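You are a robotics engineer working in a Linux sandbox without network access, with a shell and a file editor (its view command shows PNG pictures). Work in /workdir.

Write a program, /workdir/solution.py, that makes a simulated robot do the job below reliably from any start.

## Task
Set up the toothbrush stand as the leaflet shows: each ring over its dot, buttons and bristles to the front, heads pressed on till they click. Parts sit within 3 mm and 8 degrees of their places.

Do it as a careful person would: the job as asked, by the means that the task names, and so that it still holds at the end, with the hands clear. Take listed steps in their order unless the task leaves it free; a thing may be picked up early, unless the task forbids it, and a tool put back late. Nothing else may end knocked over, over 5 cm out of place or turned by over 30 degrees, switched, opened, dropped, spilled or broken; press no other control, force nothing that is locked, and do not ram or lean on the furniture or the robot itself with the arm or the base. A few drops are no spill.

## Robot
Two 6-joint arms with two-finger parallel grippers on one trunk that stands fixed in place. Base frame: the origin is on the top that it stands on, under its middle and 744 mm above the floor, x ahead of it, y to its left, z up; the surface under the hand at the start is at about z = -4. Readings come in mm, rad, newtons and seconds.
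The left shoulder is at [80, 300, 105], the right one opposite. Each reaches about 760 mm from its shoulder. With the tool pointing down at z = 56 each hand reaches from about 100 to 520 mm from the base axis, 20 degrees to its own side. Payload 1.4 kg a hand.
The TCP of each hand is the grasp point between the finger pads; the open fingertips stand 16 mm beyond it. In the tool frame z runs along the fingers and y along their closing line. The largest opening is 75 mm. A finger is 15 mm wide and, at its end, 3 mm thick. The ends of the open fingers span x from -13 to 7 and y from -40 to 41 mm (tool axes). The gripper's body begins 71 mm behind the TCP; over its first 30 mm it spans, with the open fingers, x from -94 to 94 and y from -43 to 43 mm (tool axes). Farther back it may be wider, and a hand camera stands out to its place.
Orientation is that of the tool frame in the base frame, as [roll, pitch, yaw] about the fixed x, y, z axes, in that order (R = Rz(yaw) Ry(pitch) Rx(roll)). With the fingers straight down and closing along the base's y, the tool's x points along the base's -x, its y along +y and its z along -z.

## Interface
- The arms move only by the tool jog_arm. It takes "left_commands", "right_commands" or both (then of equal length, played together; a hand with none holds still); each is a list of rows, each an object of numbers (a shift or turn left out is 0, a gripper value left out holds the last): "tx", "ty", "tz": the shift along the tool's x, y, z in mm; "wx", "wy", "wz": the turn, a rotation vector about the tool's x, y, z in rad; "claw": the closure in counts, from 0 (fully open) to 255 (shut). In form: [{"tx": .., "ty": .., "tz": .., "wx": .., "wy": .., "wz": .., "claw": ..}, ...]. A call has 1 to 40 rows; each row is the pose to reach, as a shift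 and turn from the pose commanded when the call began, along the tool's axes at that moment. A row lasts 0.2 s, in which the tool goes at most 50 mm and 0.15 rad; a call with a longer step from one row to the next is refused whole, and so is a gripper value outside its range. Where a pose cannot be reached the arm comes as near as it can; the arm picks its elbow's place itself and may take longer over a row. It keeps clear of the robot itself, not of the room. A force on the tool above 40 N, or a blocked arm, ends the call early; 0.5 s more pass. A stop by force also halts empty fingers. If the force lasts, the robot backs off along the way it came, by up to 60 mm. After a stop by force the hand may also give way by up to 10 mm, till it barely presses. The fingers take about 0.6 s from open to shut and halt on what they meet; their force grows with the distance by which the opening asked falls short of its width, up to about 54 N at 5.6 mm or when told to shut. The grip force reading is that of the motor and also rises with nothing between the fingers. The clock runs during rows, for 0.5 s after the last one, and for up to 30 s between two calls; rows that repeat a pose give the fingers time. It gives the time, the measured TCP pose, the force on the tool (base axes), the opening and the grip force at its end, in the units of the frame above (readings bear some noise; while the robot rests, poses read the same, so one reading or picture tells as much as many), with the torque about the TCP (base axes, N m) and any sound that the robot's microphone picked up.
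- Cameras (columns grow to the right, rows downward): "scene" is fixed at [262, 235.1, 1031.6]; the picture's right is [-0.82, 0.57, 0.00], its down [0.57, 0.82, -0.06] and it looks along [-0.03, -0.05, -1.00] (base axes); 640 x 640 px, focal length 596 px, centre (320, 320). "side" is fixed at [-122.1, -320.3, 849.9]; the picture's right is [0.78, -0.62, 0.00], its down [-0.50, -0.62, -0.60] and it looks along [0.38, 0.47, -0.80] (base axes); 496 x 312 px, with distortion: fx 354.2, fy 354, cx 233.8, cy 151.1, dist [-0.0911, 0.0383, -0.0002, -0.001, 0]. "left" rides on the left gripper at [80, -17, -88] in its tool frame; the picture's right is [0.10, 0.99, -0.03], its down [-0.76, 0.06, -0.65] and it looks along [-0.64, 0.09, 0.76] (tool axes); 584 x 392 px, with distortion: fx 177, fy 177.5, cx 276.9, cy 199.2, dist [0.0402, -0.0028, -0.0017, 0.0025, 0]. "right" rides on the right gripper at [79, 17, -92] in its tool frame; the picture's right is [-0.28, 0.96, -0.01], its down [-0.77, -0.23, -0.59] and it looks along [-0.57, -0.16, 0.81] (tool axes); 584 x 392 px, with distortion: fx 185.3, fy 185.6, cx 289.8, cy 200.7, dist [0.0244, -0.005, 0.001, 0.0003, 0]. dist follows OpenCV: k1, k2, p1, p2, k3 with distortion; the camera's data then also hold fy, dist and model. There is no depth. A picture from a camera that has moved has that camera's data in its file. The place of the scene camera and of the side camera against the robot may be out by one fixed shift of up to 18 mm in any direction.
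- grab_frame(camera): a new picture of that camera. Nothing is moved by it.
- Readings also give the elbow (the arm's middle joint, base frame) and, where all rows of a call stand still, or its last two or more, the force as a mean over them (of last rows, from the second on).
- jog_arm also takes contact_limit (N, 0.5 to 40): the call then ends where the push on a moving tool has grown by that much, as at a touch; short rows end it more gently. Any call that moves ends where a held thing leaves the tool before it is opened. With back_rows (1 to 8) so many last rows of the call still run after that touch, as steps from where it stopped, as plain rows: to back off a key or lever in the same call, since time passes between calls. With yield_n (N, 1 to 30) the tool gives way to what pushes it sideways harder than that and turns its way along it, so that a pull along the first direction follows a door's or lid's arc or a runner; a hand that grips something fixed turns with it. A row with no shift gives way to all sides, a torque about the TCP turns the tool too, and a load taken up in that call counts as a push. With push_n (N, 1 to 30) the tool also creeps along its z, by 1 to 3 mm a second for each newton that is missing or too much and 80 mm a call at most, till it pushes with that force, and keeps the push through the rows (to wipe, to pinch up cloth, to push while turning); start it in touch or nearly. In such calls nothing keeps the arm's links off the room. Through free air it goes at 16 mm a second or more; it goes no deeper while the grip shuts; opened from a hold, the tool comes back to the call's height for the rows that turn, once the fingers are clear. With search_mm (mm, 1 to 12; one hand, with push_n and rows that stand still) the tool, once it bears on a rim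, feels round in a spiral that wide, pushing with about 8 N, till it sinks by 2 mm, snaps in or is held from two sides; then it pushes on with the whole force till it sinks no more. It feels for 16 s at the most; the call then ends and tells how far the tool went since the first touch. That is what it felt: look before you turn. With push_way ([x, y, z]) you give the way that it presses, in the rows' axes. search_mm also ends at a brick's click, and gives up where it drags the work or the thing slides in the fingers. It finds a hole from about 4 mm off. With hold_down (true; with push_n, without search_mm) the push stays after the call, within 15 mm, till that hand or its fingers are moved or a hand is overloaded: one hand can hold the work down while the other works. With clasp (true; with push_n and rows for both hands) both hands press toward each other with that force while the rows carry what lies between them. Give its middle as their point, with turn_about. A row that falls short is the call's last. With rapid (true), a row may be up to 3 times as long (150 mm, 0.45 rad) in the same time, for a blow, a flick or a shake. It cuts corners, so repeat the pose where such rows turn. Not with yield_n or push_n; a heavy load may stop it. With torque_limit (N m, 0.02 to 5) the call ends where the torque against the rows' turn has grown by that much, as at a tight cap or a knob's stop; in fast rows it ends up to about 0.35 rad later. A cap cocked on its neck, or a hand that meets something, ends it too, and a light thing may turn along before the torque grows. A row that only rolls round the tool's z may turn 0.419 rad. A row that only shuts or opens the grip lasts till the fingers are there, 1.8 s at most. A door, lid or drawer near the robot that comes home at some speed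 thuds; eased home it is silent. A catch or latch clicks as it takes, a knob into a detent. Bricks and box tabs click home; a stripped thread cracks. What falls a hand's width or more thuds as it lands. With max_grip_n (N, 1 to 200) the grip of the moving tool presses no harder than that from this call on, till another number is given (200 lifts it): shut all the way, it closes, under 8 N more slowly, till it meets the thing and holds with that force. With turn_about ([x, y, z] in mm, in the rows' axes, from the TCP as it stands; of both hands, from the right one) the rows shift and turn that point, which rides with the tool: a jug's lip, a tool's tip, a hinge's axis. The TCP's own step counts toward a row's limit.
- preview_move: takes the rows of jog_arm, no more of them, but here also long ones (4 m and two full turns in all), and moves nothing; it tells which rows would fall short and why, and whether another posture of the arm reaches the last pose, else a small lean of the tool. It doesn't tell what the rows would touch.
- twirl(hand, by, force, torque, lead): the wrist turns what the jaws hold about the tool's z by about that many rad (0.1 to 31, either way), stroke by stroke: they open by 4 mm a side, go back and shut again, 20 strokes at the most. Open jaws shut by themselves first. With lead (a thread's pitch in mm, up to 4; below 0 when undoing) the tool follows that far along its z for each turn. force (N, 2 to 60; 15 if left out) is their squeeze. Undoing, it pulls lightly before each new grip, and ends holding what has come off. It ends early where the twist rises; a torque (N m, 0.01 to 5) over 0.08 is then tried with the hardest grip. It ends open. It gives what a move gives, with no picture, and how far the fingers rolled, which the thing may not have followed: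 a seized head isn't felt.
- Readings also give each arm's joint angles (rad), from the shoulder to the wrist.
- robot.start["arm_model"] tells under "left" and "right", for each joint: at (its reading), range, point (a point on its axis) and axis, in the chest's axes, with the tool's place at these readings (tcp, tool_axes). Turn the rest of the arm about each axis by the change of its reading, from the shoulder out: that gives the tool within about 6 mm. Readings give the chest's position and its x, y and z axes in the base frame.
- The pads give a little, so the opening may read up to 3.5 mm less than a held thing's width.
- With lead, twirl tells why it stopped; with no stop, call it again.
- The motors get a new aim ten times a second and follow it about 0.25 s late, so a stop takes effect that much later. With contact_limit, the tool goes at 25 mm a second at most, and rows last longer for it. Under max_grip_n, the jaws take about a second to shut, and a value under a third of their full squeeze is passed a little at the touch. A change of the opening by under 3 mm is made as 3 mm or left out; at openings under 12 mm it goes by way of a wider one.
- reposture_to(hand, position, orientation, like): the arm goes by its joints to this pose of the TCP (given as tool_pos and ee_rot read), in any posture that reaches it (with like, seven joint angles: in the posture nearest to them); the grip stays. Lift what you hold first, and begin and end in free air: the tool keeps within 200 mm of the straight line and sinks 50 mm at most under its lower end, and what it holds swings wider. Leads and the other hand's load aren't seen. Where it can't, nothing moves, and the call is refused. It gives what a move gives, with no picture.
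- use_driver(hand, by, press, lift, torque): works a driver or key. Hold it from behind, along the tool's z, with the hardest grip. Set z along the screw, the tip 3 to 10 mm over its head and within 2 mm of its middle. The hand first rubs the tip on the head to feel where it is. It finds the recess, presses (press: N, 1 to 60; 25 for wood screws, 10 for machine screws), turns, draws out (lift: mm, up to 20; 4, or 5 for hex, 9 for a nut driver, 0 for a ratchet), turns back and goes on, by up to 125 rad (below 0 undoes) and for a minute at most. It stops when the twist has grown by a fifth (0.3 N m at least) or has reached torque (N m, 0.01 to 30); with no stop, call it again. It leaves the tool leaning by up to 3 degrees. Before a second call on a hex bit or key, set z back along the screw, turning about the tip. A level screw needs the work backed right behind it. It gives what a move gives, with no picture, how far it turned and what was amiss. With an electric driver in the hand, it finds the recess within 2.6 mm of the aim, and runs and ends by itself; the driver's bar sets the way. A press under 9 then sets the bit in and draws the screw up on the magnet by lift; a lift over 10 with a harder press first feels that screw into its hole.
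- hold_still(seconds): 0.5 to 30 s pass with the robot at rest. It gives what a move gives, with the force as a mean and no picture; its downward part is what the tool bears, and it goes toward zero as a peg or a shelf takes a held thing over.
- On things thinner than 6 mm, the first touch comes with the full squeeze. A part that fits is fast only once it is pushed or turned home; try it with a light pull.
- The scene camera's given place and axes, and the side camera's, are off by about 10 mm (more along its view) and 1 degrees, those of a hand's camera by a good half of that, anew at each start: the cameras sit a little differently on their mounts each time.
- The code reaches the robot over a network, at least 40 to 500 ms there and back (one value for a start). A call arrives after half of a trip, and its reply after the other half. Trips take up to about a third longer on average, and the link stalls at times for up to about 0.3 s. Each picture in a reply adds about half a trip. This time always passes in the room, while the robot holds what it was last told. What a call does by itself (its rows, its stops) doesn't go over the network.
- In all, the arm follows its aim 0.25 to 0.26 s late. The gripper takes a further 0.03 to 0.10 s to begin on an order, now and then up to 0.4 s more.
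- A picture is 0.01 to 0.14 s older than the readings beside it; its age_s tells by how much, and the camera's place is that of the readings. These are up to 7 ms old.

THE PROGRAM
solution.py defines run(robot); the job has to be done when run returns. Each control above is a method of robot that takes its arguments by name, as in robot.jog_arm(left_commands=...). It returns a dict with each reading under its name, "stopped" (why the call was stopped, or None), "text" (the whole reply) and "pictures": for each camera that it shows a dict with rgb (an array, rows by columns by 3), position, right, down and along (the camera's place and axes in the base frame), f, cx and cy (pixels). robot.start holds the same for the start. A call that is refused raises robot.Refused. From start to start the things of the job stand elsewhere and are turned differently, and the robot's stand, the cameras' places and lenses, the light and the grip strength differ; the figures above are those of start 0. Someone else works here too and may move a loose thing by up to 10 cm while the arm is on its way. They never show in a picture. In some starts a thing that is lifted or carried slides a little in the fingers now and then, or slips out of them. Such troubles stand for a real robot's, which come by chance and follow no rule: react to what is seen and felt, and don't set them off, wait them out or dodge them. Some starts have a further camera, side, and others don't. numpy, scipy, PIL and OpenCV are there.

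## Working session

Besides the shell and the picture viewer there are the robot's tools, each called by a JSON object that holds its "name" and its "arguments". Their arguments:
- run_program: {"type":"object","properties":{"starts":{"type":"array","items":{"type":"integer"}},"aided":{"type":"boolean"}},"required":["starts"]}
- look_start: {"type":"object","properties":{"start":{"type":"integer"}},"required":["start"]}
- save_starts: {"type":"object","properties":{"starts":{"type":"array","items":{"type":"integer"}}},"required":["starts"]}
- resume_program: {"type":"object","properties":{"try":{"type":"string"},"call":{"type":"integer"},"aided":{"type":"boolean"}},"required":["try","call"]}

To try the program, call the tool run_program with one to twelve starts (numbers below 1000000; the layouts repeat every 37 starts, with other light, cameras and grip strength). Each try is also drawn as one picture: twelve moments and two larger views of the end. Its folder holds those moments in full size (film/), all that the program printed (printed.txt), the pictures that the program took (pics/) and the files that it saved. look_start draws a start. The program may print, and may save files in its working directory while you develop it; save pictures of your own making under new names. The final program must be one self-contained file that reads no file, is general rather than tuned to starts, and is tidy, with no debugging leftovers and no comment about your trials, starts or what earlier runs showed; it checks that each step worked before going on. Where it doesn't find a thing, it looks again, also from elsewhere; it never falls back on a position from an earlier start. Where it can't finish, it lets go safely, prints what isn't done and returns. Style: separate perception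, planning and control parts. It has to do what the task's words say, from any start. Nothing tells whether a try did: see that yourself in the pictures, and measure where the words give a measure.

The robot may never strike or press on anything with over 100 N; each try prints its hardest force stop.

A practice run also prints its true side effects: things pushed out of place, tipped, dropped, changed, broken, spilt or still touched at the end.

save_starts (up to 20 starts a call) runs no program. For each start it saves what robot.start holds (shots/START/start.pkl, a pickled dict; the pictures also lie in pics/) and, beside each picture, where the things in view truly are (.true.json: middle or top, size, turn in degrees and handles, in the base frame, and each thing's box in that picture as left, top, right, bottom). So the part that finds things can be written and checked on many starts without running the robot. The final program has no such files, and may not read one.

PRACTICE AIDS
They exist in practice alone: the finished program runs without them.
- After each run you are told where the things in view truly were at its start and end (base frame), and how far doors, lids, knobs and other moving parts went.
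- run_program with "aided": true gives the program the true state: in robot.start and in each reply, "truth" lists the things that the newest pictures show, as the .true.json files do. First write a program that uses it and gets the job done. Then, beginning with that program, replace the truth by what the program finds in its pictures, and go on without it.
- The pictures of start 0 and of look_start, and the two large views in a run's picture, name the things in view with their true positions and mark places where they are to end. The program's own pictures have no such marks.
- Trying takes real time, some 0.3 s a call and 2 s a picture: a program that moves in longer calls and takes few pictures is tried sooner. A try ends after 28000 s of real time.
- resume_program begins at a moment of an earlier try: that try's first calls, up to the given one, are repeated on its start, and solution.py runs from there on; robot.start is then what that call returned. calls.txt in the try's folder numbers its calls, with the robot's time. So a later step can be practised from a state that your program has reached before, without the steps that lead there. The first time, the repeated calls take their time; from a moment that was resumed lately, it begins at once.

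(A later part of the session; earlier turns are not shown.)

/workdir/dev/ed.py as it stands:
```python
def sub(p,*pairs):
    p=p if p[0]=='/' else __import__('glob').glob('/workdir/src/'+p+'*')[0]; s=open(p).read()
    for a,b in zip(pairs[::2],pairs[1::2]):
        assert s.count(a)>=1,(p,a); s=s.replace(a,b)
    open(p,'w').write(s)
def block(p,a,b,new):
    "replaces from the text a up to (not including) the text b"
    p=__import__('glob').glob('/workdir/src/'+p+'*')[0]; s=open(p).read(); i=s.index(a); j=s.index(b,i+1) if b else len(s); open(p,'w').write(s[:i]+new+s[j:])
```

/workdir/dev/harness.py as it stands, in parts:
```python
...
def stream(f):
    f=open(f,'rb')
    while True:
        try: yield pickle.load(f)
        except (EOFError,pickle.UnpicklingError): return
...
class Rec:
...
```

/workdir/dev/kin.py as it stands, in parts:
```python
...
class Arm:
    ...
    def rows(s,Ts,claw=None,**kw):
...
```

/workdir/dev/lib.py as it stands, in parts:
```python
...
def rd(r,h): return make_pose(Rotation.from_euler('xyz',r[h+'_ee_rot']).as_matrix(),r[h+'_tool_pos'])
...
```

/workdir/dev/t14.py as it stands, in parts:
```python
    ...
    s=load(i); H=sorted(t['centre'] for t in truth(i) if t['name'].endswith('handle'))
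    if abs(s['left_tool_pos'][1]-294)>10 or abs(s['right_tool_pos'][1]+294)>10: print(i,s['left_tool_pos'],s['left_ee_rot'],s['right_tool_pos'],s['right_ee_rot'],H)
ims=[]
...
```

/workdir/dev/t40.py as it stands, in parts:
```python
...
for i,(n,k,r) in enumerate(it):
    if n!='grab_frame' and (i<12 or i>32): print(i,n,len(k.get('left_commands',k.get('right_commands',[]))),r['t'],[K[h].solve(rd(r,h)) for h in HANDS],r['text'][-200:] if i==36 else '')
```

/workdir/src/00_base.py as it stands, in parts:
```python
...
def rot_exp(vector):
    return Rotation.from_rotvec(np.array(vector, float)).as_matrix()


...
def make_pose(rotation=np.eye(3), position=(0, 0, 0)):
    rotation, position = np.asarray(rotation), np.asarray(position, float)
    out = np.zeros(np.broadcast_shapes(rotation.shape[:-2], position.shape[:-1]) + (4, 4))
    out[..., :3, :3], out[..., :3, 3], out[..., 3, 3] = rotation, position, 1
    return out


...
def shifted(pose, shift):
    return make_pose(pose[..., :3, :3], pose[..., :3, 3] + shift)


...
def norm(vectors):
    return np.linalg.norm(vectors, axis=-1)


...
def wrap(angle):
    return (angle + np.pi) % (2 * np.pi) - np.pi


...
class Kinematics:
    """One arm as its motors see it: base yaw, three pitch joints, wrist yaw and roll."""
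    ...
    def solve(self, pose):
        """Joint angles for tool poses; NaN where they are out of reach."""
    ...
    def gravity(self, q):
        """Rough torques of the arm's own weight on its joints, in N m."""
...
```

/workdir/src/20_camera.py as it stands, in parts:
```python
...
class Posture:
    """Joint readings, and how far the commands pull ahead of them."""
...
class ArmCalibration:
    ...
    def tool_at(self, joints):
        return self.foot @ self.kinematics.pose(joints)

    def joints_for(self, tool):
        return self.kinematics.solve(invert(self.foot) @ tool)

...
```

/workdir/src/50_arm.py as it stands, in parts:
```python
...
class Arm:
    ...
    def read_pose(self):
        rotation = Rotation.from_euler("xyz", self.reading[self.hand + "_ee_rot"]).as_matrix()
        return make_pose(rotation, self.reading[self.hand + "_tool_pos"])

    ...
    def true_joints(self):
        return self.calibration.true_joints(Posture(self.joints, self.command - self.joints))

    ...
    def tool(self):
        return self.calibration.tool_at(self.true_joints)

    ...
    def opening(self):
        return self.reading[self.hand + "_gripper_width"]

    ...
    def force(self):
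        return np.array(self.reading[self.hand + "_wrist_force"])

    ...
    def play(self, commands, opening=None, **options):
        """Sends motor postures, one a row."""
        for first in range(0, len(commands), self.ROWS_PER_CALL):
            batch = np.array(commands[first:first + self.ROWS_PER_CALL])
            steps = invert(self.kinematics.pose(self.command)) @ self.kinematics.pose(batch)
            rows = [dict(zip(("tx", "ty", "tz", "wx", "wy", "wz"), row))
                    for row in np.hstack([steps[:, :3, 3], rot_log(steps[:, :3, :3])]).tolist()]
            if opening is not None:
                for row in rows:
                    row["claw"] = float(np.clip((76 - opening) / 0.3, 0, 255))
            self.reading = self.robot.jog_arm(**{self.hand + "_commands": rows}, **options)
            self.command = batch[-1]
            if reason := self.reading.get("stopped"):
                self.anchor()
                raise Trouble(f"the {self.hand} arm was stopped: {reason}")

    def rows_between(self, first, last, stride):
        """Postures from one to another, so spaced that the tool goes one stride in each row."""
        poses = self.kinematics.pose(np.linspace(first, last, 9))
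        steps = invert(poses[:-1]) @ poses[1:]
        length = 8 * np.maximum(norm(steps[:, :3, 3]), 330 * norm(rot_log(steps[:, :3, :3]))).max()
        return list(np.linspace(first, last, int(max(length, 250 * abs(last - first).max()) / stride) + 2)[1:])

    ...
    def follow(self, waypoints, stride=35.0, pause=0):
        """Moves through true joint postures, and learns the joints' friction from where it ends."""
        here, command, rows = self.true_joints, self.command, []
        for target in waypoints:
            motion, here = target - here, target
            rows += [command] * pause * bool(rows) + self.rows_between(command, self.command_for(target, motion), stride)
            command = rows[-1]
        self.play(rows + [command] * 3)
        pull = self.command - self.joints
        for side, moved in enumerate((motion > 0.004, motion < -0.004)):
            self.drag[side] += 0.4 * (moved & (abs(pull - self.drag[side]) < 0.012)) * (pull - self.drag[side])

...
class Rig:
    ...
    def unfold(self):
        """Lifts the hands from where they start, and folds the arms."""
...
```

View /workdir/runs/014_start4/film.png

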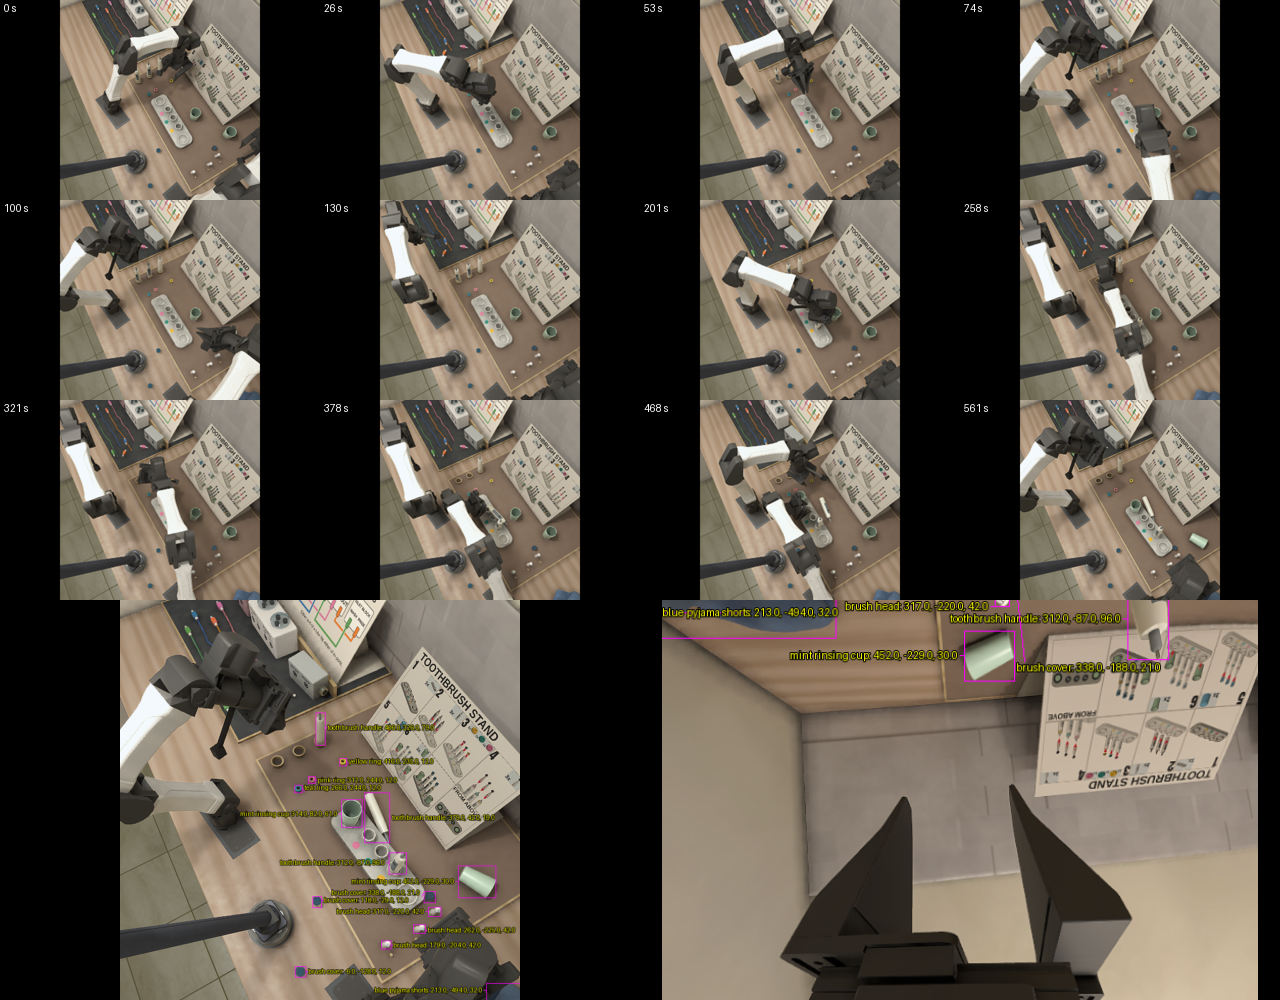

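```bash
cd /workdir && cut -c1-190 runs/014_start4/log.txt | tail -n +91; cd dev; cat > trace.py <<'E'
"prints when things moved (aided runs): trace.py run [first last]"
from harness import *
it=stream(f'/workdir/runs/{sys.argv[1]}/calls.pkl'); s=next(it); known=[]; a,b=(map(int,sys.argv[2:4]) if len(sys.argv)>2 else (0,0)); last=s
for i,(n,k,r) in enumerate(it,1):
    if 'left_tool_pos' in r: last=r
    h='left' if 'left_commands' in k or 'left' in k.values() else 'right'; tcp=np.array(last[h+'_tool_pos']); out=''; T=[t for t in r.get('truth') or [] if 'yaw' in t]; free=list(known); new=[]
    for t in T:
        m=[o for o in free if o['name']==t['name'] and norm(np.subtract(o['centre'],t['centre']))<(0.5 if a<=i<=b else 2.5) and abs(wrap(np.radians(o['yaw']-t['yaw'])))<.1]
        if m: free.remove(m[0])
        else: new.append(t)
    for t in new:
        m=[o for o in free if o['name']==t['name']]; cnt=sum(o['name']==t['name'] for o in known)
        if not m or (i<80 and cnt<{'handle':3,'head':3,'cover':3,'cup':2,'ring':1,'stand':1}.get(t['name'].split()[-1],9)): known.append(dict(t)); continue
        o=min(m,key=lambda o:norm(np.subtract(o['centre'],t['centre'])))
        if a<=i<=b or norm(tcp-t['centre'])>45: out+=f" | {t['name'].split()[-1]} {np.int_(o['centre'])}->{np.int_(t['centre'])} y{o['yaw']:.0f}->{t['yaw']:.0f} t{t['tilt']}"
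        o.update(t)
    if out or a<=i<=b: print(i,n[:4],h[0],len(k.get(h+'_commands',[])),last['t'],tcp.round(1),last[h+'_wrist_force'],last[h+'_gripper_width'],out,r.get('heard') or '',r.get('stopped') or '')
E
python3 trace.py 014_start4 155 174
```

```text
237 inspected mint cup [282 169  63] y13 t2 s0.42 {d[-1.6  0.5  2.4] t0}
237 error [1.53 1.01 1.83] -157.53
244 study mint cup [ 435 -178   45] y0 t0 s0.65 {d[-0.   1.   0.9] t0}
244 studied mint cup [ 435 -178   44] y0 t0 s0.63 {d[-0.   1.   0.5] t0}
244 plan mint cup (right) right 0.90
247 standoff mint cup [ 435 -178   44] y0 t0 s0.63 {d[-0.   1.   0.5] t0}
256 at grip mint cup [ 435 -178   44] y0 t0 s0.63 {d[-17.   51.   14.5] t86} 22.29 [-2.1  0.3 -0.4]
257 gripped 0.00 48.36 [-2.7 -1.4 -0.5]
259 PRINT mint cup (right): the fingers missed the mint cup
260 trouble the fingers missed the mint cup
264 study mint cup [ 435 -178   44] y0 t0 s0.63 {d[-17.   51.   14.5] t86}
264 studied mint cup [ 435 -178   45] y0 t0 s0.37 {d[-17.   51.   14.5] t86}
264 plan mint cup (right) right 0.90
267 standoff mint cup [ 435 -178   45] y0 t0 s0.37 {d[-17.   51.   14.5] t86}
274 at grip mint cup [ 435 -178   45] y0 t0 s0.37 {d[-17.   51.   14.5] t86} 19.32 [-0.4  0.4 -0.1]
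275 gripped 0.00 48.36 [-0.2 -0.3  0.5]
277 PRINT mint cup (right): the fingers missed the mint cup
278 trouble the fingers missed the mint cup
155 grab r 0 342.1 [339.7 331.4 115.5] [-1.0, -2.8, -0.6] 21.1  | head [ 316 -220   42]->[ 317 -220   42] y-44->-44 t0  
156 jog_ r 26 348.5 [280.  100.8 140.4] [0.5, 0.0, -0.4] 21.1  | handle [336 336  96]->[281 102 118] y-28->-97 t2  
157 jog_ r 6 350.4 [279.9 102.6 145.1] [0.1, -1.4, -1.4] 21.1  | handle [281 102 118]->[280 104 122] y-97->-97 t1  
158 jog_ r 4 352.0 [280.9 104.5 147.3] [1.0, -1.8, -2.0] 21.1  | handle [280 104 122]->[281 107 125] y-97->-98 t1  
159 jog_ r 5 353.8 [280.3  99.8 142. ] [0.1, 1.9, 0.9] 21.1  | handle [281 107 125]->[280 102 119] y-98->-97 t2  
160 jog_ r 6 355.8 [281.  104.5 146. ] [0.1, -0.5, -1.6] 21.1  | handle [280 102 119]->[281 107 123] y-97->-97 t1  
161 jog_ r 6 357.7 [279.3  98.9 144.6] [0.0, 1.6, 0.1] 21.0  | handle [281 107 123]->[279 100 122] y-97->-97 t1  
162 grab r 0 357.7 [279.3  98.9 144.6] [0.0, 1.6, 0.1] 21.0   
163 jog_ r 5 359.9 [282.4 102.7 138.5] [-0.7, 2.4, 0.1] 21.0  | handle [279 100 122]->[281 105 116] y-97->-96 t0  
164 jog_ r 4 361.5 [280.6 102.1 138.6] [0.3, 0.3, -0.5] 21.0  | handle [281 105 116]->[281 104 116] y-96->-97 t0 | head [ 317 -220   42]->[ 316 -220   42] y-44->-44 t0  
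165 jog_ r 4 363.1 [282.2 103.3 138.9] [-0.5, -1.0, -0.9] 21.0  | handle [281 104 116]->[282 106 116] y-97->-96 t0  
166 jog_ r 4 364.6 [281.5 102.  140.4] [0.3, -0.9, -0.9] 21.0  | handle [282 106 116]->[281 104 117] y-96->-97 t0  
167 jog_ r 4 366.2 [282.2 107.4 140.7] [-0.7, 1.1, -0.6] 21.0  | handle [281 104 117]->[283 110 118] y-97->-97 t2  
168 jog_ r 14 369.8 [286.5 107.  136.3] [-3.2, 1.5, 8.4] 20.9  | handle [283 110 118]->[286 110 116] y-97->-92 t3 | head [ 316 -220   42]->[ 317 -220   42] y-44->-44 t0  
169 jog_ r 6 371.8 [286.5 106.7 135.3] [-3.2, 1.9, 8.5] 20.9  | ring [311 244  12]->[312 244  12] y162->162 t0  
170 jog_ r 7 374.0 [286.6 106.2 135.2] [-2.8, 1.4, 7.3] 20.9   
171 grab r 0 374.0 [286.6 106.2 135.2] [-2.8, 1.4, 7.3] 20.9   
172 jog_ r 3 376.1 [283.8  98.1 112.5] [0.6, -0.8, 0.2] 38.8  | handle [286 110 116]->[282  97 114] y-92->-90 t13  
173 jog_ r 9 378.0 [262.2 101.9 120.3] [0.5, -2.1, -0.7] 38.8  | handle [267   1  96]->[264  -4  96] y-99->-101 t5 | handle [264  -4  96]->[298  42  53] y-101->-175 t103  
174 grab r 0 378.0 [262.2 101.9 120.3] [0.5, -2.1, -0.7] 38.8  | handle [298  42  53]->[267   0  96] y-175->-102 t0 | handle [267   0  96]->[360  47  19] y-102->169 t91 | cup [369  -6  44]->[378  -9  44] y26->23 t0  
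175 jog_ r 12 379.7 [261.8 100.6 121.9] [0.5, -0.1, -1.5] 38.8  | handle [282  97 114]->[267   1  96] y-90->-102 t1 | handle [360  47  19]->[366  46  19] y169->164 t91 | cup [378  -9  44]->[381 -10  44] y23->21 t0  
214 jog_ l 3 426.6 [366.9  -9.7  68.1] [-2.1, 0.4, 0.4] 46.1  | handle [366  46  19]->[361  48  19] y164->161 t91  
245 jog_ r 3 483.6 [310.1  53.4  90.4] [-0.9, 2.6, 0.1] 63.7  | handle [267   1  96]->[270  -5  96] y-102->-101 t5  
246 jog_ r 39 485.7 [310.   78.4 139.9] [0.3, -3.1, 0.7] 63.8  | handle [270  -5  96]->[268   0  96] y-101->-100 t0  
249 jog_ r 40 495.8 [ 406.6 -106.2   86.5] [-2.4, 1.6, 0.2] 63.8  | handle [268   0  96]->[316 -91  96] y-100->-100 t5 | handle [361  48  19]->[379  42  19] y161->-22 t91 | cup [284 168  61]->[314  82  61] y35->40 t0 | stand [265  53  26]->[305 -34  26] y-99->-94 t0  
250 jog_ r 10 498.6 [ 434.  -163.8   77.3] [-2.6, -1.2, -0.2] 63.8  | handle [316 -91  96]->[312 -87  96] y-100->-100 t0 | cup [ 435 -179   44]->[ 452 -229   30] y-173->-163 t86  
```

```bash
cd /workdir/dev && cat > t41.py <<'E'
from harness import *
import re
it=stream(f'/workdir/runs/{sys.argv[1]}/calls.pkl'); s=next(it); K={h:Kinematics(s,h) for h in HANDS}; C={h:rd(s,h) for h in HANDS}; t=0
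show=eval(sys.argv[2])
for i,(n,k,r) in enumerate(it,1):
    if n=='grab_frame': continue
    h='left' if 'left_commands' in k or 'left' in k.values() else 'right'; rows=k.get(h+'_commands',[])
    if n=='reposture_to': C[h]=make_pose(Rotation.from_euler('xyz',k['orientation']).as_matrix(),k['position'])
    elif rows: w=rows[-1]; C[h]=C[h]@make_pose(rot_exp([w['wx'],w['wy'],w['wz']]),[w['tx'],w['ty'],w['tz']])
    ex=[l for l in r['text'].splitlines() if not re.match(r'(left|right|chest|t:)',l)]
    q=K[h].solve(rd(r,h)); pull=(K[h].solve(C[h])-q)*1e3
    if show(i,h) or ex: print(i,h[0],len(rows),'%.1f'%(r['t']-t),q.round(2),pull.round().astype(int),[e[:150] for e in ex] or '')
    t=r['t']
E
python3 t41.py 014_start4 "lambda i,h: h=='r' and (108<i<123 or 154<i<170 or 237<i<252)"
```

```text
(no output)
```

```bash
cd /workdir/dev && python3 t41.py 014_start4 "lambda i,h: h=='right' and (108<i<123 or 154<i<170 or 237<i<252)"; grep -n "^ *24[4-9]" ../runs/014_start4/calls.txt | cut -c1-200
```

```text
110 r 23 6.1 [ 1.12  0.73  1.    0.47 -0.35 -1.22] [  4  25 -19 -10 -13 -14] 
112 r 3 2.6 [ 1.12  0.73  1.    0.47 -0.36 -1.22] [  4  27 -20 -10  -8  -9] 
113 r 35 8.6 [1.24 0.83 1.09 0.1  0.32 0.12] [  5  20 -26 -12  15 -11] 
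115 r 11 3.4 [1.22 1.02 0.78 0.2  0.31 0.12] [ -7  28 -23  18 -14 -13] 
116 r 5 1.7 [1.22 1.02 0.8  0.2  0.31 0.11] [-5 28  5 -1  9 -7] 
117 r 5 1.8 [1.22 1.02 0.77 0.21 0.31 0.12] [-4 22 -4  4 -2  7] 
118 r 4 1.6 [1.22 1.02 0.78 0.2  0.31 0.12] [ -5  22  13 -16  -3 -14] 
119 r 4 1.6 [1.22 1.02 0.79 0.2  0.31 0.12] [ -5  25  13 -16  -3 -12] 
120 r 4 1.6 [1.22 1.02 0.79 0.19 0.31 0.11] [-3 27  6 -7 12 -7] 
122 r 3 1.9 [1.22 1.03 0.79 0.19 0.31 0.11] [-2 26  9 -8 10 -6] 
156 r 26 6.4 [1.37 0.63 1.16 1.26 1.15 1.41] [ 7 22 -3 23 31 20] 
157 r 6 1.9 [1.37 0.63 1.15 1.27 1.15 1.41] [  6 -10 -28  20  29  20] 
158 r 4 1.6 [1.37 0.63 1.14 1.27 1.15 1.42] [  1 -10 -20   9  31  11] 
159 r 5 1.8 [1.37 0.63 1.16 1.27 1.15 1.41] [  1 -10  -1   9  29  -2] 
160 r 6 2.0 [1.37 0.63 1.14 1.26 1.15 1.42] [  2 -12 -21  -6  29  11] 
161 r 6 1.9 [1.37 0.63 1.15 1.29 1.15 1.42] [  2 -12  12  -4  29 -10] 
163 r 5 2.2 [1.36 0.63 1.18 1.23 1.16 1.41] [  1 -13  10 -14  22   1] 
164 r 4 1.6 [1.37 0.63 1.17 1.24 1.16 1.42] [  6 -16 -25  14  24  12] 
165 r 4 1.6 [1.37 0.63 1.17 1.23 1.16 1.41] [  0 -16 -25 -12  28   1] 
166 r 4 1.5 [1.37 0.63 1.17 1.24 1.16 1.41] [  3 -15 -24  13  29  15] 
167 r 4 1.6 [1.37 0.63 1.17 1.21 1.17 1.41] [  4 -16 -21  10  31  15] 
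168 r 14 3.6 [1.38 0.62 1.25 1.12 1.25 1.42] [ -8  37  17   7 -54  11] 
169 r 6 2.0 [1.38 0.63 1.25 1.13 1.25 1.42] [-18  34  22  34 -94 -11] 
239 r 40 1.5 [1.35 0.77 0.98 1.53 1.2  1.72] [ -995  -245   210  -295 -1311 -2452] 
240 r 1 1.0 [1.35 0.77 0.98 1.53 1.2  1.72] [ -996  -246   208  -293 -1311 -2449] 
242 r 40 1.6 [1.35 0.78 0.96 1.53 1.19 1.72] [ -796  -316   207  -273 -1042 -1964] 
243 r 7 2.2 [1.27 0.35 1.87 0.37 1.13 0.75] [ -920   176  -671   868 -1236 -1478] 
245 r 3 2.4 [1.28 0.35 1.87 0.34 1.12 0.75] [ -923   177  -669   894 -1228 -1474] 
246 r 39 2.1 [1.32 0.76 1.03 1.5  1.28 1.56] [ -978  -535   687  -723 -1168 -1410] 
248 r 40 1.4 [1.32 0.77 1.02 1.53 1.28 1.58] [ -36 -141  216 -255  -55 -187] 
249 r 40 8.7 [0.65 0.13 1.93 0.49 0.44 0.42] [ -91   31  -11   24 -103  -70] 
250 r 10 2.8 [0.41 0.18 1.87 0.56 0.2  0.21] [-72  70 -39  37 -91 -61] 
251 r 5 1.8 [0.41 0.19 1.86 0.56 0.2  0.21] [-71  66 -32  30 -86 -59] 
244:244 481.5 s grab_frame
245:245 483.6 s jog_arm
246:246 485.7 s jog_arm
247:247 485.9 s grab_frame
248:248 487.1 s jog_arm
249:249 495.8 s jog_arm
```

```bash
cd /workdir/dev && python3 - <<'E'
from harness import *
for i,e in enumerate(stream('/workdir/runs/014_start4/calls.pkl')):
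    if i in(239,): print(e[2]['text'],[k for k in e[2]],e[2]['stopped']); print(np.array([list(r.values()) for r in e[1]['right_commands']])[:6])
E
python3 t41.py 014_start4 "lambda i,h: h=='right' and (i<12 or 60<i<110 or 170<i<240)"
```

```text
t: 476.4
left_tool_pos: [254.9, 303.4, 287.6]
left_ee_rot: [3.094, 0.794, 3.089]
left_wrist_force: [0.2, -1.0, 1.1]
left_ft_torque: [-0.01, 0.04, 0.02]
left_gripper_width: 63.1
left_gripper_force: 0.1
left_joint angles: [0.0, -0.623, 0.0, 1.707, 1.264, 1.58, -0.037]
left_elbow: [-74.0, 300.0, 319.0]
right_tool_pos: [292.6, 96.5, 134.8]
right_ee_rot: [3.14, 1.204, 2.862]
right_wrist_force: [0.5, -2.4, -0.1]
right_ft_torque: [0.05, -0.06, -0.02]
right_gripper_width: 38.8
right_gripper_force: 0.1
right_joint angles: [1.347, 0.773, 0.0, 0.979, 1.531, 2.772, 1.723]
right_elbow: [104.9, -101.1, 294.2]
right hand out of reach, approached as far as the arm can: row 3 (row 3: joint 4 at its end (1 is at the shoulder); short by 19.0 mm and 0.052 rad)
right joints allow a turn about the tool's z of: [0.349, -0.175]
chest position: [-0.0, 0.1, 104.9]
chest axes: [[1.0, 0.0, 0.0], [0.0, 1.0, 0.0], [0.0, 0.0, 1.0]] ['stopped', 'text', 't', 'left_tool_pos', 'left_ee_rot', 'left_wrist_force', 'left_ft_torque', 'left_gripper_width', 'left_gripper_force', 'left_joint angles', 'left_elbow', 'right_tool_pos', 'right_ee_rot', 'right_wrist_force', 'right_ft_torque', 'right_gripper_width', 'right_gripper_force', 'right_joint angles', 'right_elbow', 'right hand out of reach, approached as far as the arm can', "right joints allow a turn about the tool's z of", 'chest position', 'chest axes', 'truth', 'pictures'] None
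[[ -8.12   9.62   8.98   0.02   0.04   0.04]
 [-16.22  21.41  18.31   0.04   0.07   0.08]
 [-24.02  35.44  27.82   0.07   0.09   0.12]
 [-31.27  51.76  37.31   0.11   0.1    0.15]
 [-37.7   70.37  46.55   0.14   0.1    0.17]
 [-43.05  91.22  55.31   0.18   0.08   0.2 ]]
5 r 16 3.9 [ 0.01  0.04  1.31  1.27 -0.01  0.02] [ -5  -7 -21 -10 -13  -2] 
6 r 0 1.0 [ 0.01  0.04  1.31  1.27 -0.01  0.02] [-1  0 -1  0 -1  0] 
7 r 3 1.8 [ 0.01  0.04  1.31  1.27 -0.01  0.02] [-2  0 -1  0 -2 -1] 
8 r 8 2.4 [-0.01 -0.6   1.68  1.29  0.    0.  ] [ 3  3 10  2 -1 -1] 
62 r 7 2.6 [-0.2  -0.2   1.78  1.3  -0.8   1.8 ] [ -5   5 -13 -12 -21  18] 
64 r 12 3.6 [-0.2  -0.3   1.69  1.3  -0.3   0.9 ] [ -5 -12 -14 -11  12 -11] 
66 r 12 3.5 [-0.   -0.61  1.7   1.3   0.   -0.  ] [  8  -4   9 -12  14  -9] 
74 r 4 1.6 [ 0.01 -0.59  1.69  1.33  0.02 -0.03] [ 8  0 -8  9 15 -3] 
75 r 4 31.5 [ 0.01 -0.6   1.69  1.33  0.02 -0.02] [ 5 -8  1 -8  6 11] 
106 r 12 3.2 [ 0.7  -0.18  2.11  0.65 -0.08  0.84] [  6   9  14 -16 -11  13] 
108 r 17 5.4 [1.12 0.67 1.13 0.5  0.18 0.92] [ -2  18 -17 -21   6   7] 
172 r 3 2.1 [1.36 0.64 1.28 1.14 1.18 1.41] [ -3  27 -10  24 -21  -1] 
173 r 9 1.9 [1.42 0.67 1.2  1.3  1.18 1.52] [ 21  40 -56  69  -2  57] 
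175 r 12 1.7 [1.41 0.67 1.18 1.31 1.16 1.48] [-105   72 -400 -262 -624 -846] 
177 r 7 1.7 [1.41 0.67 1.18 1.31 1.15 1.46] [-162 -375  -43 -207 -651 -455] 
179 r 26 2.4 [1.41 0.72 1.1  1.5  1.2  1.68] [ -583    62    84 -1245 -1110  -149] 
181 r 32 1.8 [1.41 0.72 1.11 1.52 1.2  1.71] [ -583    64    82 -1260 -1119  -200] 
184 r 32 2.5 [1.41 0.72 1.11 1.52 1.2  1.71] [ -584    65    82 -1261 -1118  -200] 
186 r 32 1.6 [1.41 0.72 1.1  1.53 1.21 1.72] [ -584    62    84 -1272 -1122  -208] 
189 r 31 2.5 [1.41 0.72 1.1  1.54 1.21 1.72] [ -502   166  -278 -1007 -1428  -414] 
191 r 33 1.6 [1.41 0.72 1.12 1.53 1.21 1.72] [ -503   171  -294  -996 -1430  -413] 
194 r 33 2.6 [1.41 0.72 1.13 1.53 1.22 1.73] [ -503   172  -306  -994 -1434  -421] 
196 r 33 1.6 [1.41 0.72 1.14 1.52 1.22 1.73] [ -502   173  -319  -989 -1435  -424] 
199 r 29 2.8 [1.41 0.72 1.14 1.53 1.22 1.74] [ -624   -30  -248  -189 -1338 -2481] 
201 r 30 1.7 [1.41 0.72 1.14 1.53 1.22 1.74] [ -624   -30  -247  -190 -1338 -2481] 
203 r 28 2.0 [1.41 0.72 1.14 1.52 1.22 1.75] [-1415 -1332   567  -212 -1213 -1786] 
239 r 40 1.5 [1.35 0.77 0.98 1.53 1.2  1.72] [ -995  -245   210  -295 -1311 -2452] 
```

```bash
cd /workdir/dev && cat > t42.py <<'E'
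from harness import *
def moves(run):
    it=stream(f'/workdir/runs/{run}/calls.pkl'); s=next(it); K={h:Kinematics(s,h) for h in HANDS}; C={h:rd(s,h) for h in HANDS}; Q={h:K[h].solve(C[h]) for h in HANDS}
    for i,(n,k,r) in enumerate(it,1):
        if n=='grab_frame': continue
        h='left' if 'left_commands' in k or 'left' in k.values() else 'right'; rows=k.get(h+'_commands',[]); c0=K[h].solve(C[h]); path=None
        if n=='reposture_to': C[h]=make_pose(Rotation.from_euler('xyz',k['orientation']).as_matrix(),k['position'])
        elif rows:
            P=np.array([C[h]@make_pose(rot_exp([w['wx'],w['wy'],w['wz']]),[w['tx'],w['ty'],w['tz']]) for w in rows]); path=K[h].solve(P); C[h]=P[-1]
        q=K[h].solve(rd(r,h)); c=K[h].solve(C[h]); yield i,h,K[h],Q[h],q,c0,c,path,r; Q[h]=q
if __name__=='__main__':
    f=lambda x:'['+' '.join('%5.0f'%(1e3*v) for v in x)+']'
    for i,h,K,q0,q,c0,c,path,r in moves(sys.argv[1]):
        ex=[k+': '+str(v)[:90] for k,v in r.items() if ' ' in k and not any(w in k for w in('joint angles','chest','allow','mean'))]
        if eval(sys.argv[2]): print(i,h[0],'dc',f(c-c0),'dq',f(q-q0),'pull',f(c-q),K.gravity(q)[1:5].round(1),ex or '')
E
python3 t42.py 014_start4 "80<i<102 or 154<i<176"
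```

```text
81 l dc [ -220  -401   266  -148  -139  -100] dq [ -205  -384   260  -144  -120   -72] pull [  -10   -12    19   -15   -13   -19] [ 0.4  5.5  0.6 -0.1] 
83 l dc [ -119   109    94  -221   -51  -114] dq [ -123    97    93  -220   -53  -120] pull [   -6     0    20   -16   -12   -13] [ 1.2  5.6  0.7 -0.1] 
84 l dc [   19   -13    10    -9    33    17] dq [    4    -2    13   -13     3    -0] pull [   10   -12    16   -12    18     4] [ 1.2  5.6  0.7 -0.1] 
85 l dc [    0    -2   -25    25   -17     7] dq [    4    -2    -0     5    -1    -1] pull [    6   -12    -9     9     2    12] [ 1.2  5.6  0.7 -0.1] 
86 l dc [   -1    -1    -6   -24     2    -0] dq [    3    -1    -2     2     2     7] pull [    3   -12   -13   -17     1     5] [ 1.2  5.6  0.7 -0.1] 
88 l dc [    0     0     0     0     0     0] dq [   -2    -0    -0    -2    -3    -3] pull [    5   -11   -13   -15     4     8] [ 1.2  5.6  0.7 -0.1] 
89 l dc [  -11    21  -102   122    -2   -13] dq [   -7     3   -91    96    -1    -2] pull [    1     7   -24    11     3    -3] [ 1.2  5.6  0.7 -0.1] 
91 l dc [-1296   571  -510  -148  -198  -363] dq [-1297   567  -514  -115  -192  -360] pull [    1    11   -19   -22    -3    -6] [ 5.8  5.7  0.7 -0. ] 
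92 l dc [   19     3     0    -3    32    24] dq [   15     0     1    -7    19     6] pull [    5    14   -20   -19    10    11] [ 5.8  5.7  0.7 -0. ] 
93 l dc [  -10     3    -1    -1   -29     1] dq [   -5     7    -1    -2   -12     2] pull [    0    10   -20   -18    -6    11] [ 5.9  5.7  0.7 -0. ] 
95 l dc [   10    -9    64   -28    26    -4] dq [    6     0    29   -23    11     2] pull [    4     0    15   -23     8     4] [ 5.9  5.7  0.7 -0. ] 
96 l dc [  -14    -5   -36    -2   -25   -16] dq [   -6    -1    -2    -4    -7    -3] pull [   -4    -3   -18   -20    -9    -9] [ 5.9  5.7  0.7 -0. ] 
97 l dc [    3    18   126   -96     3     6] dq [   -0    -1   102  -109    -3    -0] pull [   -1    15     6    -7    -3    -4] [ 5.9  5.7  0.7 -0. ] 
98 l dc [   11     0   -35    31    17    -2] dq [    6     1    -1     1     3     1] pull [    5    14   -28    23    10    -6] [ 5.9  5.7  0.7 -0. ] 
100 l dc [    0     0     0     0     0     0] dq [    0     1    -3     6     0    -1] pull [    5    13   -25    18    10    -5] [ 5.9  5.7  0.7 -0. ] 
101 l dc [   14  -155    -5   133    13    29] dq [   13  -124   -18   144     9    12] pull [    7   -18   -12     7    13    12] [ 4.8  5.7  0.7 -0. ] 
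156 r dc [  189  -359   418  1021  1049  1396] dq [  182  -368   400  1001  1016  1377] pull [    7    22    -3    23    31    20] [10.   5.   0.1 -0.4] 
157 r dc [    1   -34   -38     2     0     4] dq [    2    -2   -13     5     2     4] pull [    6   -10   -28    20    29    20] [10.   5.1  0.1 -0.4] 
158 r dc [   -7     0    -2   -12     0     2] dq [   -2     1   -10    -0    -2    12] pull [    1   -10   -20     9    31    11] [10.   5.1  0.1 -0.4] 
159 r dc [   -0     0    40     2    -0   -29] dq [   -0    -0    21     1     2   -16] pull [    1   -10    -1     9    29    -2] [10.   5.   0.1 -0.4] 
160 r dc [    2     0   -39   -19     0    27] dq [    0     2   -19    -4    -0    14] pull [    2   -12   -21    -6    29    11] [10.1  5.1  0.1 -0.4] 
161 r dc [    2    -0    39    29     0   -24] dq [    1    -1     5    27     0    -3] pull [    2   -12    12    -4    29   -10] [10.   5.   0.1 -0.4] 
163 r dc [   -5    -2    28   -69     0     0] dq [   -3    -0    30   -59     7   -10] pull [    1   -13    10   -14    22     1] [10.   5.1  0.1 -0.4] 
164 r dc [    9    -2   -38    41     4    23] dq [    4     2    -2    14     3    11] pull [    6   -16   -25    14    24    12] [10.   5.1  0.1 -0.4] 
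165 r dc [   -9    -0     0   -39     3   -22] dq [   -3    -1    -0   -13    -1   -11] pull [    0   -16   -25   -12    28     1] [10.1  5.1  0.1 -0.4] 
166 r dc [    5    -2    -0    36     4    21] dq [    2    -2    -1    12     3     7] pull [    3   -15   -24    13    29    15] [10.   5.1  0.1 -0.4] 
167 r dc [    2    -1     4   -34     3     1] dq [    1    -0     1   -31     1     0] pull [    4   -16   -21    10    31    15] [10.1  5.1  0.1 -0.4] 
168 r dc [   -2    45   118   -90     2     1] dq [   10    -8    80   -87    88     5] pull [   -8    37    17     7   -54    11] [10.   5.1  0.2 -0.5] 
169 r dc [  -10    -0     2    32   -42   -22] dq [   -1     3    -3     5    -3    -1] pull [  -18    34    22    34   -94   -11] [10.   5.1  0.2 -0.5] 
170 r dc [    0     4     0    -0     0     0] dq [   -0    -1     3    -0     0     2] pull [  -17    39    19    34   -94   -13] [10.   5.1  0.2 -0.5] 
172 r dc [    0     0    -0     0     0     0] dq [  -14    12    29    10   -73   -12] pull [   -3    27   -10    24   -21    -1] [10.   5.   0.1 -0.4] 
173 r dc [   77    45  -129   208    26   170] dq [   52    33   -83   163     6   112] pull [   21    40   -56    69    -2    57] [10.1  4.9 -0.  -0.4] ['right hand out of reach, approached as far as the arm can: row 6 (row 6: the arm would meet the other arm; short by 7.0 mm and 0.017 rad)']
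175 r dc [ -132    31  -361  -321  -648  -948] dq [   -6    -1   -17    10   -25   -46] pull [ -105    72  -400  -262  -624  -846] [10.1  4.9 -0.  -0.4] ['right hand out of reach, approached as far as the arm can: row 1 (row 1: the arm would meet the other arm; short by 8.0 mm and 0.035 rad)']
```

```bash
cd /workdir
cp solution.py dev/stub.py && cat > solution.py <<'E'
import sys; sys.path.insert(0,'/workdir/dev')
import harness; from harness import *
def run(robot):
    R=Rec(robot); rig=Rig(R); rig.unfold(); A=rig.arms['left']; rng=np.random.default_rng(1); out=[]
    for q in np.array([(-.3,-.1,1.5,1.2,0,0),(-.9,.35,1.1,.9,.4,.4)]):
        A.play(A.rows_between(A.command,q,30)+[q]*3)
        for m in ('step','ramp','dither','dither2'):
            s=rng.choice([-1,1],6)
            for i in range(10):
                s=-s; q0=A.joints; c0=A.command
                if m=='step': c=q+s*.028; A.play([c]*4)
                elif m=='ramp': c=q+s*.028; A.play(list(c0+(c-c0)*np.array([.4,.6,.75,.85,.93,1,1,1])[:,None]))
                elif m=='dither': c=q+s*.01; A.play([c+(-1)**k*(1-k/14)*np.array([.014,.025,.03,.03,.02,.02]) for k in range(15)]+[c])
                else: c=q+s*.01; A.play([c+(-1)**(k//2)*(1-k/20)*np.array([.014,.025,.03,.03,.02,.02]) for k in range(21)])
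                out.append((m,tuple(q),s,A.joints-q0,c-A.joints))
            o=out[-10:]; P=np.array([e[4] for e in o])*1e3; S=np.array([e[2] for e in o]); b=(P*S).mean(0); print(m,'mid',P.mean(0).round(),'band',b.round(),'sd',(P-P.mean(0)-b*S).std(0).round(1))
E
```

```text
(no output)
```

{"name": "run_program", "arguments": {"starts": [4,5], "aided": true}}

```text
start 4: the program crashed; ended at 23 s after 11 calls; force stops 0; side effects: none; picture: runs/015_start4/film.png
truly, at the start (base frame, mm): toothbrush handle middle [269.0, 348.0, 79.0], turned -47.0 degrees; pink ring middle [311.0, 244.0, 12.0], turned 162.0 degrees; brush cover middle [-6.0, -128.0, 12.0], turned 7.0 degrees; toothbrush handle middle [338.0, 337.0, 79.0], turned -31.0 degrees; teal ring middle [266.0, 244.0, 12.0], turned 25.0 degrees; brush cover middle [118.0, -29.0, 12.0], turned -53.0 degrees; toothbrush handle middle [406.0, 326.0, 79.0], turned 91.0 degrees; yellow ring middle [416.0, 235.0, 12.0], turned -95.0 degrees; brush cover middle [337.0, -186.0, 21.0], turned -1.0 degrees; mint rinsing cup middle [369.0, -6.0, 44.0], turned 26.0 degrees; mint rinsing cup middle [435.0, -179.0, 44.0], turned -173.0 degrees; brush head middle [179.0, -204.0, 42.0], turned -66.0 degrees; brush head middle [262.0, -225.0, 42.0], turned -54.0 degrees; brush head middle [316.0, -220.0, 42.0], turned -44.0 degrees; toothbrush work board middle [420.0, 29.0, 10.0], turned -99.0 degrees; toothbrush stand middle [265.0, 53.0, 26.0], turned -99.0 degrees
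truly, at the end (base frame, mm): toothbrush handle middle [269.0, 348.0, 79.0], turned -47.0 degrees; pink ring middle [311.0, 244.0, 12.0], turned 162.0 degrees; brush cover middle [-6.0, -128.0, 12.0], turned 7.0 degrees; toothbrush handle middle [338.0, 337.0, 79.0], turned -31.0 degrees; teal ring middle [266.0, 244.0, 12.0], turned 25.0 degrees; brush cover middle [118.0, -29.0, 12.0], turned -53.0 degrees; toothbrush handle middle [406.0, 326.0, 79.0], turned 91.0 degrees; yellow ring middle [416.0, 235.0, 12.0], turned -95.0 degrees; brush cover middle [337.0, -186.0, 21.0], turned -1.0 degrees; mint rinsing cup middle [369.0, -6.0, 44.0], turned 26.0 degrees; mint rinsing cup middle [435.0, -179.0, 44.0], turned -173.0 degrees; brush head middle [179.0, -204.0, 42.0], turned -66.0 degrees; brush head middle [262.0, -225.0, 42.0], turned -54.0 degrees; brush head middle [316.0, -220.0, 42.0], turned -44.0 degrees; toothbrush stand middle [265.0, 53.0, 26.0], turned -99.0 degrees; toothbrush leaflet middle [583.0, 59.0, 139.0], turned -99.0 degrees
Traceback (most recent call last):
  File "solution.py", line 11, in run
    if m=='step': c=q+s*.028; A.play([c]*4)
                              ~~~~~~^^^^^^^
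  File "/workdir/src/50_arm.py", line 79, in play
    self.reading = self.robot.jog_arm(**{self.hand + "_commands": rows}, **options)
                   ~~~~~~~~~~~~~~~~~~^^^^^^^^^^^^^^^^^^^^^^^^^^^^^^^^^^^^^^^^^^^^^^
  File "/workdir/dev/harness.py", line 24, in call
    else: r=dict(getattr(s.r,name)(**k))
                 ~~~~~~~~~~~~~~~~~^^^^^
Refused: row 1 steps farther than a row can; nothing moved

start 5: the program crashed; ended at 25 s after 11 calls; force stops 0; side effects: none; picture: runs/015_start5/film.png
truly, at the start (base frame, mm): toothbrush handle middle [327.0, 415.0, 78.0], turned -34.0 degrees; pink ring middle [364.0, 318.0, 8.0], turned 149.0 degrees; brush cover middle [63.0, -142.0, 8.0], turned -142.0 degrees; toothbrush handle middle [399.0, 403.0, 78.0], turned 169.0 degrees; teal ring middle [437.0, 344.0, 8.0], turned 145.0 degrees; brush cover middle [319.0, -149.0, 17.0], turned 123.0 degrees; toothbrush handle middle [470.0, 390.0, 78.0], turned -155.0 degrees; yellow ring middle [303.0, 336.0, 8.0], turned 64.0 degrees; brush cover middle [470.0, -179.0, 17.0], turned 68.0 degrees; mint rinsing cup middle [503.0, 269.0, 41.0], turned 173.0 degrees; mint rinsing cup middle [397.0, -29.0, 41.0], turned -100.0 degrees; brush head middle [237.0, -182.0, 39.0], turned -85.0 degrees; brush head middle [284.0, -181.0, 39.0], turned -131.0 degrees; brush head middle [386.0, -201.0, 39.0], turned -92.0 degrees; green coupling middle [330.0, 590.0, 12.0], turned -109.0 degrees; blue pyjama shorts middle [265.0, -441.0, 28.0], its own corners (two of the hem, then the upper outer ends) [[247.0, -486.0, -4.0], [364.0, -501.0, -4.0], [397.0, -396.0, -1.0], [254.0, -345.0, -2.0]], the middle of its top edge [344.0, -433.0, -4.0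], 19% lying open
truly, at the end (base frame, mm): toothbrush handle middle [327.0, 415.0, 78.0], turned -34.0 degrees; pink ring middle [364.0, 318.0, 8.0], turned 149.0 degrees; brush cover middle [63.0, -142.0, 8.0], turned -142.0 degrees; toothbrush handle middle [399.0, 403.0, 78.0], turned 169.0 degrees; teal ring middle [437.0, 344.0, 8.0], turned 145.0 degrees; brush cover middle [319.0, -149.0, 17.0], turned 123.0 degrees; toothbrush handle middle [470.0, 390.0, 78.0], turned -155.0 degrees; yellow ring middle [303.0, 336.0, 8.0], turned 64.0 degrees; brush cover middle [470.0, -179.0, 17.0], turned 68.0 degrees; mint rinsing cup middle [503.0, 269.0, 41.0], turned 173.0 degrees; mint rinsing cup middle [397.0, -29.0, 41.0], turned -100.0 degrees; brush head middle [237.0, -182.0, 39.0], turned -85.0 degrees; brush head middle [284.0, -181.0, 39.0], turned -131.0 degrees; brush head middle [386.0, -201.0, 39.0], turned -92.0 degrees; toothbrush stand middle [318.0, 107.0, 23.0], turned -100.0 degrees; blue pyjama shorts middle [265.0, -441.0, 28.0], its own corners (two of the hem, then the upper outer ends) [[247.0, -486.0, -4.0], [364.0, -501.0, -4.0], [397.0, -396.0, -1.0], [254.0, -345.0, -2.0]], the middle of its top edge [344.0, -433.0, -4.0], 19% lying open
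Traceback (most recent call last):
  File "solution.py", line 11, in run
    if m=='step': c=q+s*.028; A.play([c]*4)
                              ~~~~~~^^^^^^^
  File "/workdir/src/50_arm.py", line 79, in play
    self.reading = self.robot.jog_arm(**{self.hand + "_commands": rows}, **options)
                   ~~~~~~~~~~~~~~~~~~^^^^^^^^^^^^^^^^^^^^^^^^^^^^^^^^^^^^^^^^^^^^^^
  File "/workdir/dev/harness.py", line 24, in call
    else: r=dict(getattr(s.r,name)(**k))
                 ~~~~~~~~~~~~~~~~~^^^^^
Refused: row 1 steps farther than a row can; nothing moved
```

```bash
cd /workdir && sed -i 's/s=rng.choice(\[-1,1\],6)/s=np.array([1,1,-1,1,1,1])/; s/np.array(\[.014,.025,.03,.03,.02,.02\])/np.array([.014,.025,-.03,.03,.02,.02])/g' solution.py
```

```text
(no output)
```

{"name": "run_program", "arguments": {"starts": [4], "aided": true}}

```text
start 4: the program ran to its end; ended at 283 s after 90 calls; force stops 0; side effects: none; picture: runs/016_start4/film.png
truly, at the start (base frame, mm): toothbrush handle middle [269.0, 348.0, 79.0], turned -47.0 degrees; pink ring middle [311.0, 244.0, 12.0], turned 162.0 degrees; brush cover middle [-6.0, -128.0, 12.0], turned 7.0 degrees; toothbrush handle middle [338.0, 337.0, 79.0], turned -31.0 degrees; teal ring middle [266.0, 244.0, 12.0], turned 25.0 degrees; brush cover middle [118.0, -29.0, 12.0], turned -53.0 degrees; toothbrush handle middle [406.0, 326.0, 79.0], turned 91.0 degrees; yellow ring middle [416.0, 235.0, 12.0], turned -95.0 degrees; brush cover middle [337.0, -186.0, 21.0], turned -1.0 degrees; mint rinsing cup middle [369.0, -6.0, 44.0], turned 26.0 degrees; mint rinsing cup middle [435.0, -179.0, 44.0], turned -173.0 degrees; brush head middle [179.0, -204.0, 42.0], turned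 -66.0 degrees; brush head middle [262.0, -225.0, 42.0], turned -54.0 degrees; brush head middle [316.0, -220.0, 42.0], turned -44.0 degrees; toothbrush work board middle [420.0, 29.0, 10.0], turned -99.0 degrees; toothbrush stand middle [265.0, 53.0, 26.0], turned -99.0 degrees
truly, at the end (base frame, mm): toothbrush handle middle [269.0, 348.0, 79.0], turned -47.0 degrees; pink ring middle [311.0, 244.0, 12.0], turned 162.0 degrees; brush cover middle [-6.0, -128.0, 12.0], turned 7.0 degrees; toothbrush handle middle [338.0, 337.0, 79.0], turned -31.0 degrees; teal ring middle [266.0, 244.0, 12.0], turned 25.0 degrees; brush cover middle [118.0, -29.0, 12.0], turned -53.0 degrees; toothbrush handle middle [406.0, 326.0, 79.0], turned 91.0 degrees; yellow ring middle [416.0, 235.0, 12.0], turned -95.0 degrees; brush cover middle [337.0, -186.0, 21.0], turned -1.0 degrees; mint rinsing cup middle [369.0, -6.0, 44.0], turned 26.0 degrees; mint rinsing cup middle [435.0, -179.0, 44.0], turned -173.0 degrees; brush head middle [179.0, -204.0, 42.0], turned -66.0 degrees; brush head middle [262.0, -225.0, 42.0], turned -54.0 degrees; brush head middle [316.0, -220.0, 42.0], turned -44.0 degrees; toothbrush stand middle [265.0, 53.0, 26.0], turned -99.0 degrees; toothbrush work board middle [420.0, 29.0, 10.0], turned -99.0 degrees
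step mid [-1. -2. -1. -3.  0. -1.] band [ 5. 13. 15. 14. 11. 10.] sd [2.4 2.1 1.9 1.8 2.5 1.8]
ramp mid [-1.  1. -6.  1. -1.  0.] band [ 6. 16. 18. 15. 11. 11.] sd [1.7 1.4 1.9 2.5 2.4 1.1]
dither mid [-0.  1. -7.  1. -1.  0.] band [1. 5. 4. 4. 4. 4.] sd [0.6 1.3 1.7 1.4 1.2 1. ]
dither2 mid [-1.  1. -6. -0. -2. -1.] band [-0.  2.  2.  2.  1. -1.] sd [1.2 1.4 1.1 1.  0.7 1. ]
step mid [-0.  2. -7.  1.  1.  1.] band [ 1. 21. 16. 15. 12. 10.] sd [1.4 4.8 4.7 4.1 2.5 1.3]
ramp mid [ -1.   4. -14.   5.   1.  -0.] band [ 7. 23. 17. 16. 15. 11.] sd [1.4 2.8 4.7 4.1 2.4 1.5]
dither mid [ -0.   3. -14.   3.   1.  -0.] band [ 1. 10.  3.  4.  6.  4.] sd [0.7 1.  1.9 1.4 1.1 0.9]
dither2 mid [ -0.   2. -11.   2.   0.  -1.] band [0. 5. 0. 1. 3. 1.] sd [0.6 2.8 4.1 3.3 1.4 1.1]
```

```bash
cd /workdir && python3 - <<'E'
import sys; sys.path.insert(0,'dev')
from ed import *
sub('50',"0.4 * (moved & (abs(pull - self.drag[side]) < 0.012)) * (pull - self.drag[side])","0.4 * moved * np.clip(pull - self.drag[side], -0.012, 0.012)")
E
cat > solution.py <<'E'
import sys; sys.path.insert(0,'/workdir/dev')
import harness; from harness import *
def nudge(A,target,amp,rest):
    e=target-A.true_joints; mid=A.drag.mean(0); band=(A.drag[0]-A.drag[1])/2
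    pull=mid+np.clip(e/.002,-1,1)*rest*band; c=2*target-A.calibration.true_joints(Posture(target,pull))+pull
    A.play([c+(-1)**k*(1-k/10)*amp*band*[1,1,-1,1,1,1] for k in range(11)]); A.drag+=.4*np.clip(target-A.true_joints,-.01,.01)
def run(robot):
    R=Rec(robot); rig=Rig(R); rig.unfold(); A=rig.arms['left']; rng=np.random.default_rng(1)
    for q in TOUR[:8]: A.follow([q])
    for m in ('plain',(1.5,.3),(2,.1)):
      for q in np.array([(-.3,-.1,1.5,1.2,0,0),(-.9,.35,1.1,.9,.4,.4)]):
        E=[]
        for rep in range(2):
            A.follow([q+rng.uniform(-.1,.1,6)-[0,.1,0,0,0,0],q]); T=A.calibration.tool_at(q); e=[]
            for dz in (0,0,-3,-6,-9,-12):
                G=shifted(T,dz*UP); t=A.calibration.joints_for(G)
                A.follow([t]) if m=='plain' else nudge(A,t,*m)
                e.append(A.tool[:3,3]-G[:3,3])
            E.append(e)
        E=np.array(E); p=A.tool[:3,3]
        if m!='plain': c=A.command; b=m[0]*(A.drag[0]-A.drag[1])/2*[1,1,-1,1,1,1]; A.play([c+b,c-.9*b,c,c])
        print(m,norm(E[...,:2]).round(1).tolist(),'z',E[...,2].std().round(1),'shake',norm(A.tool[:3,3]-p).round(1))
E
```

```text
(no output)
```

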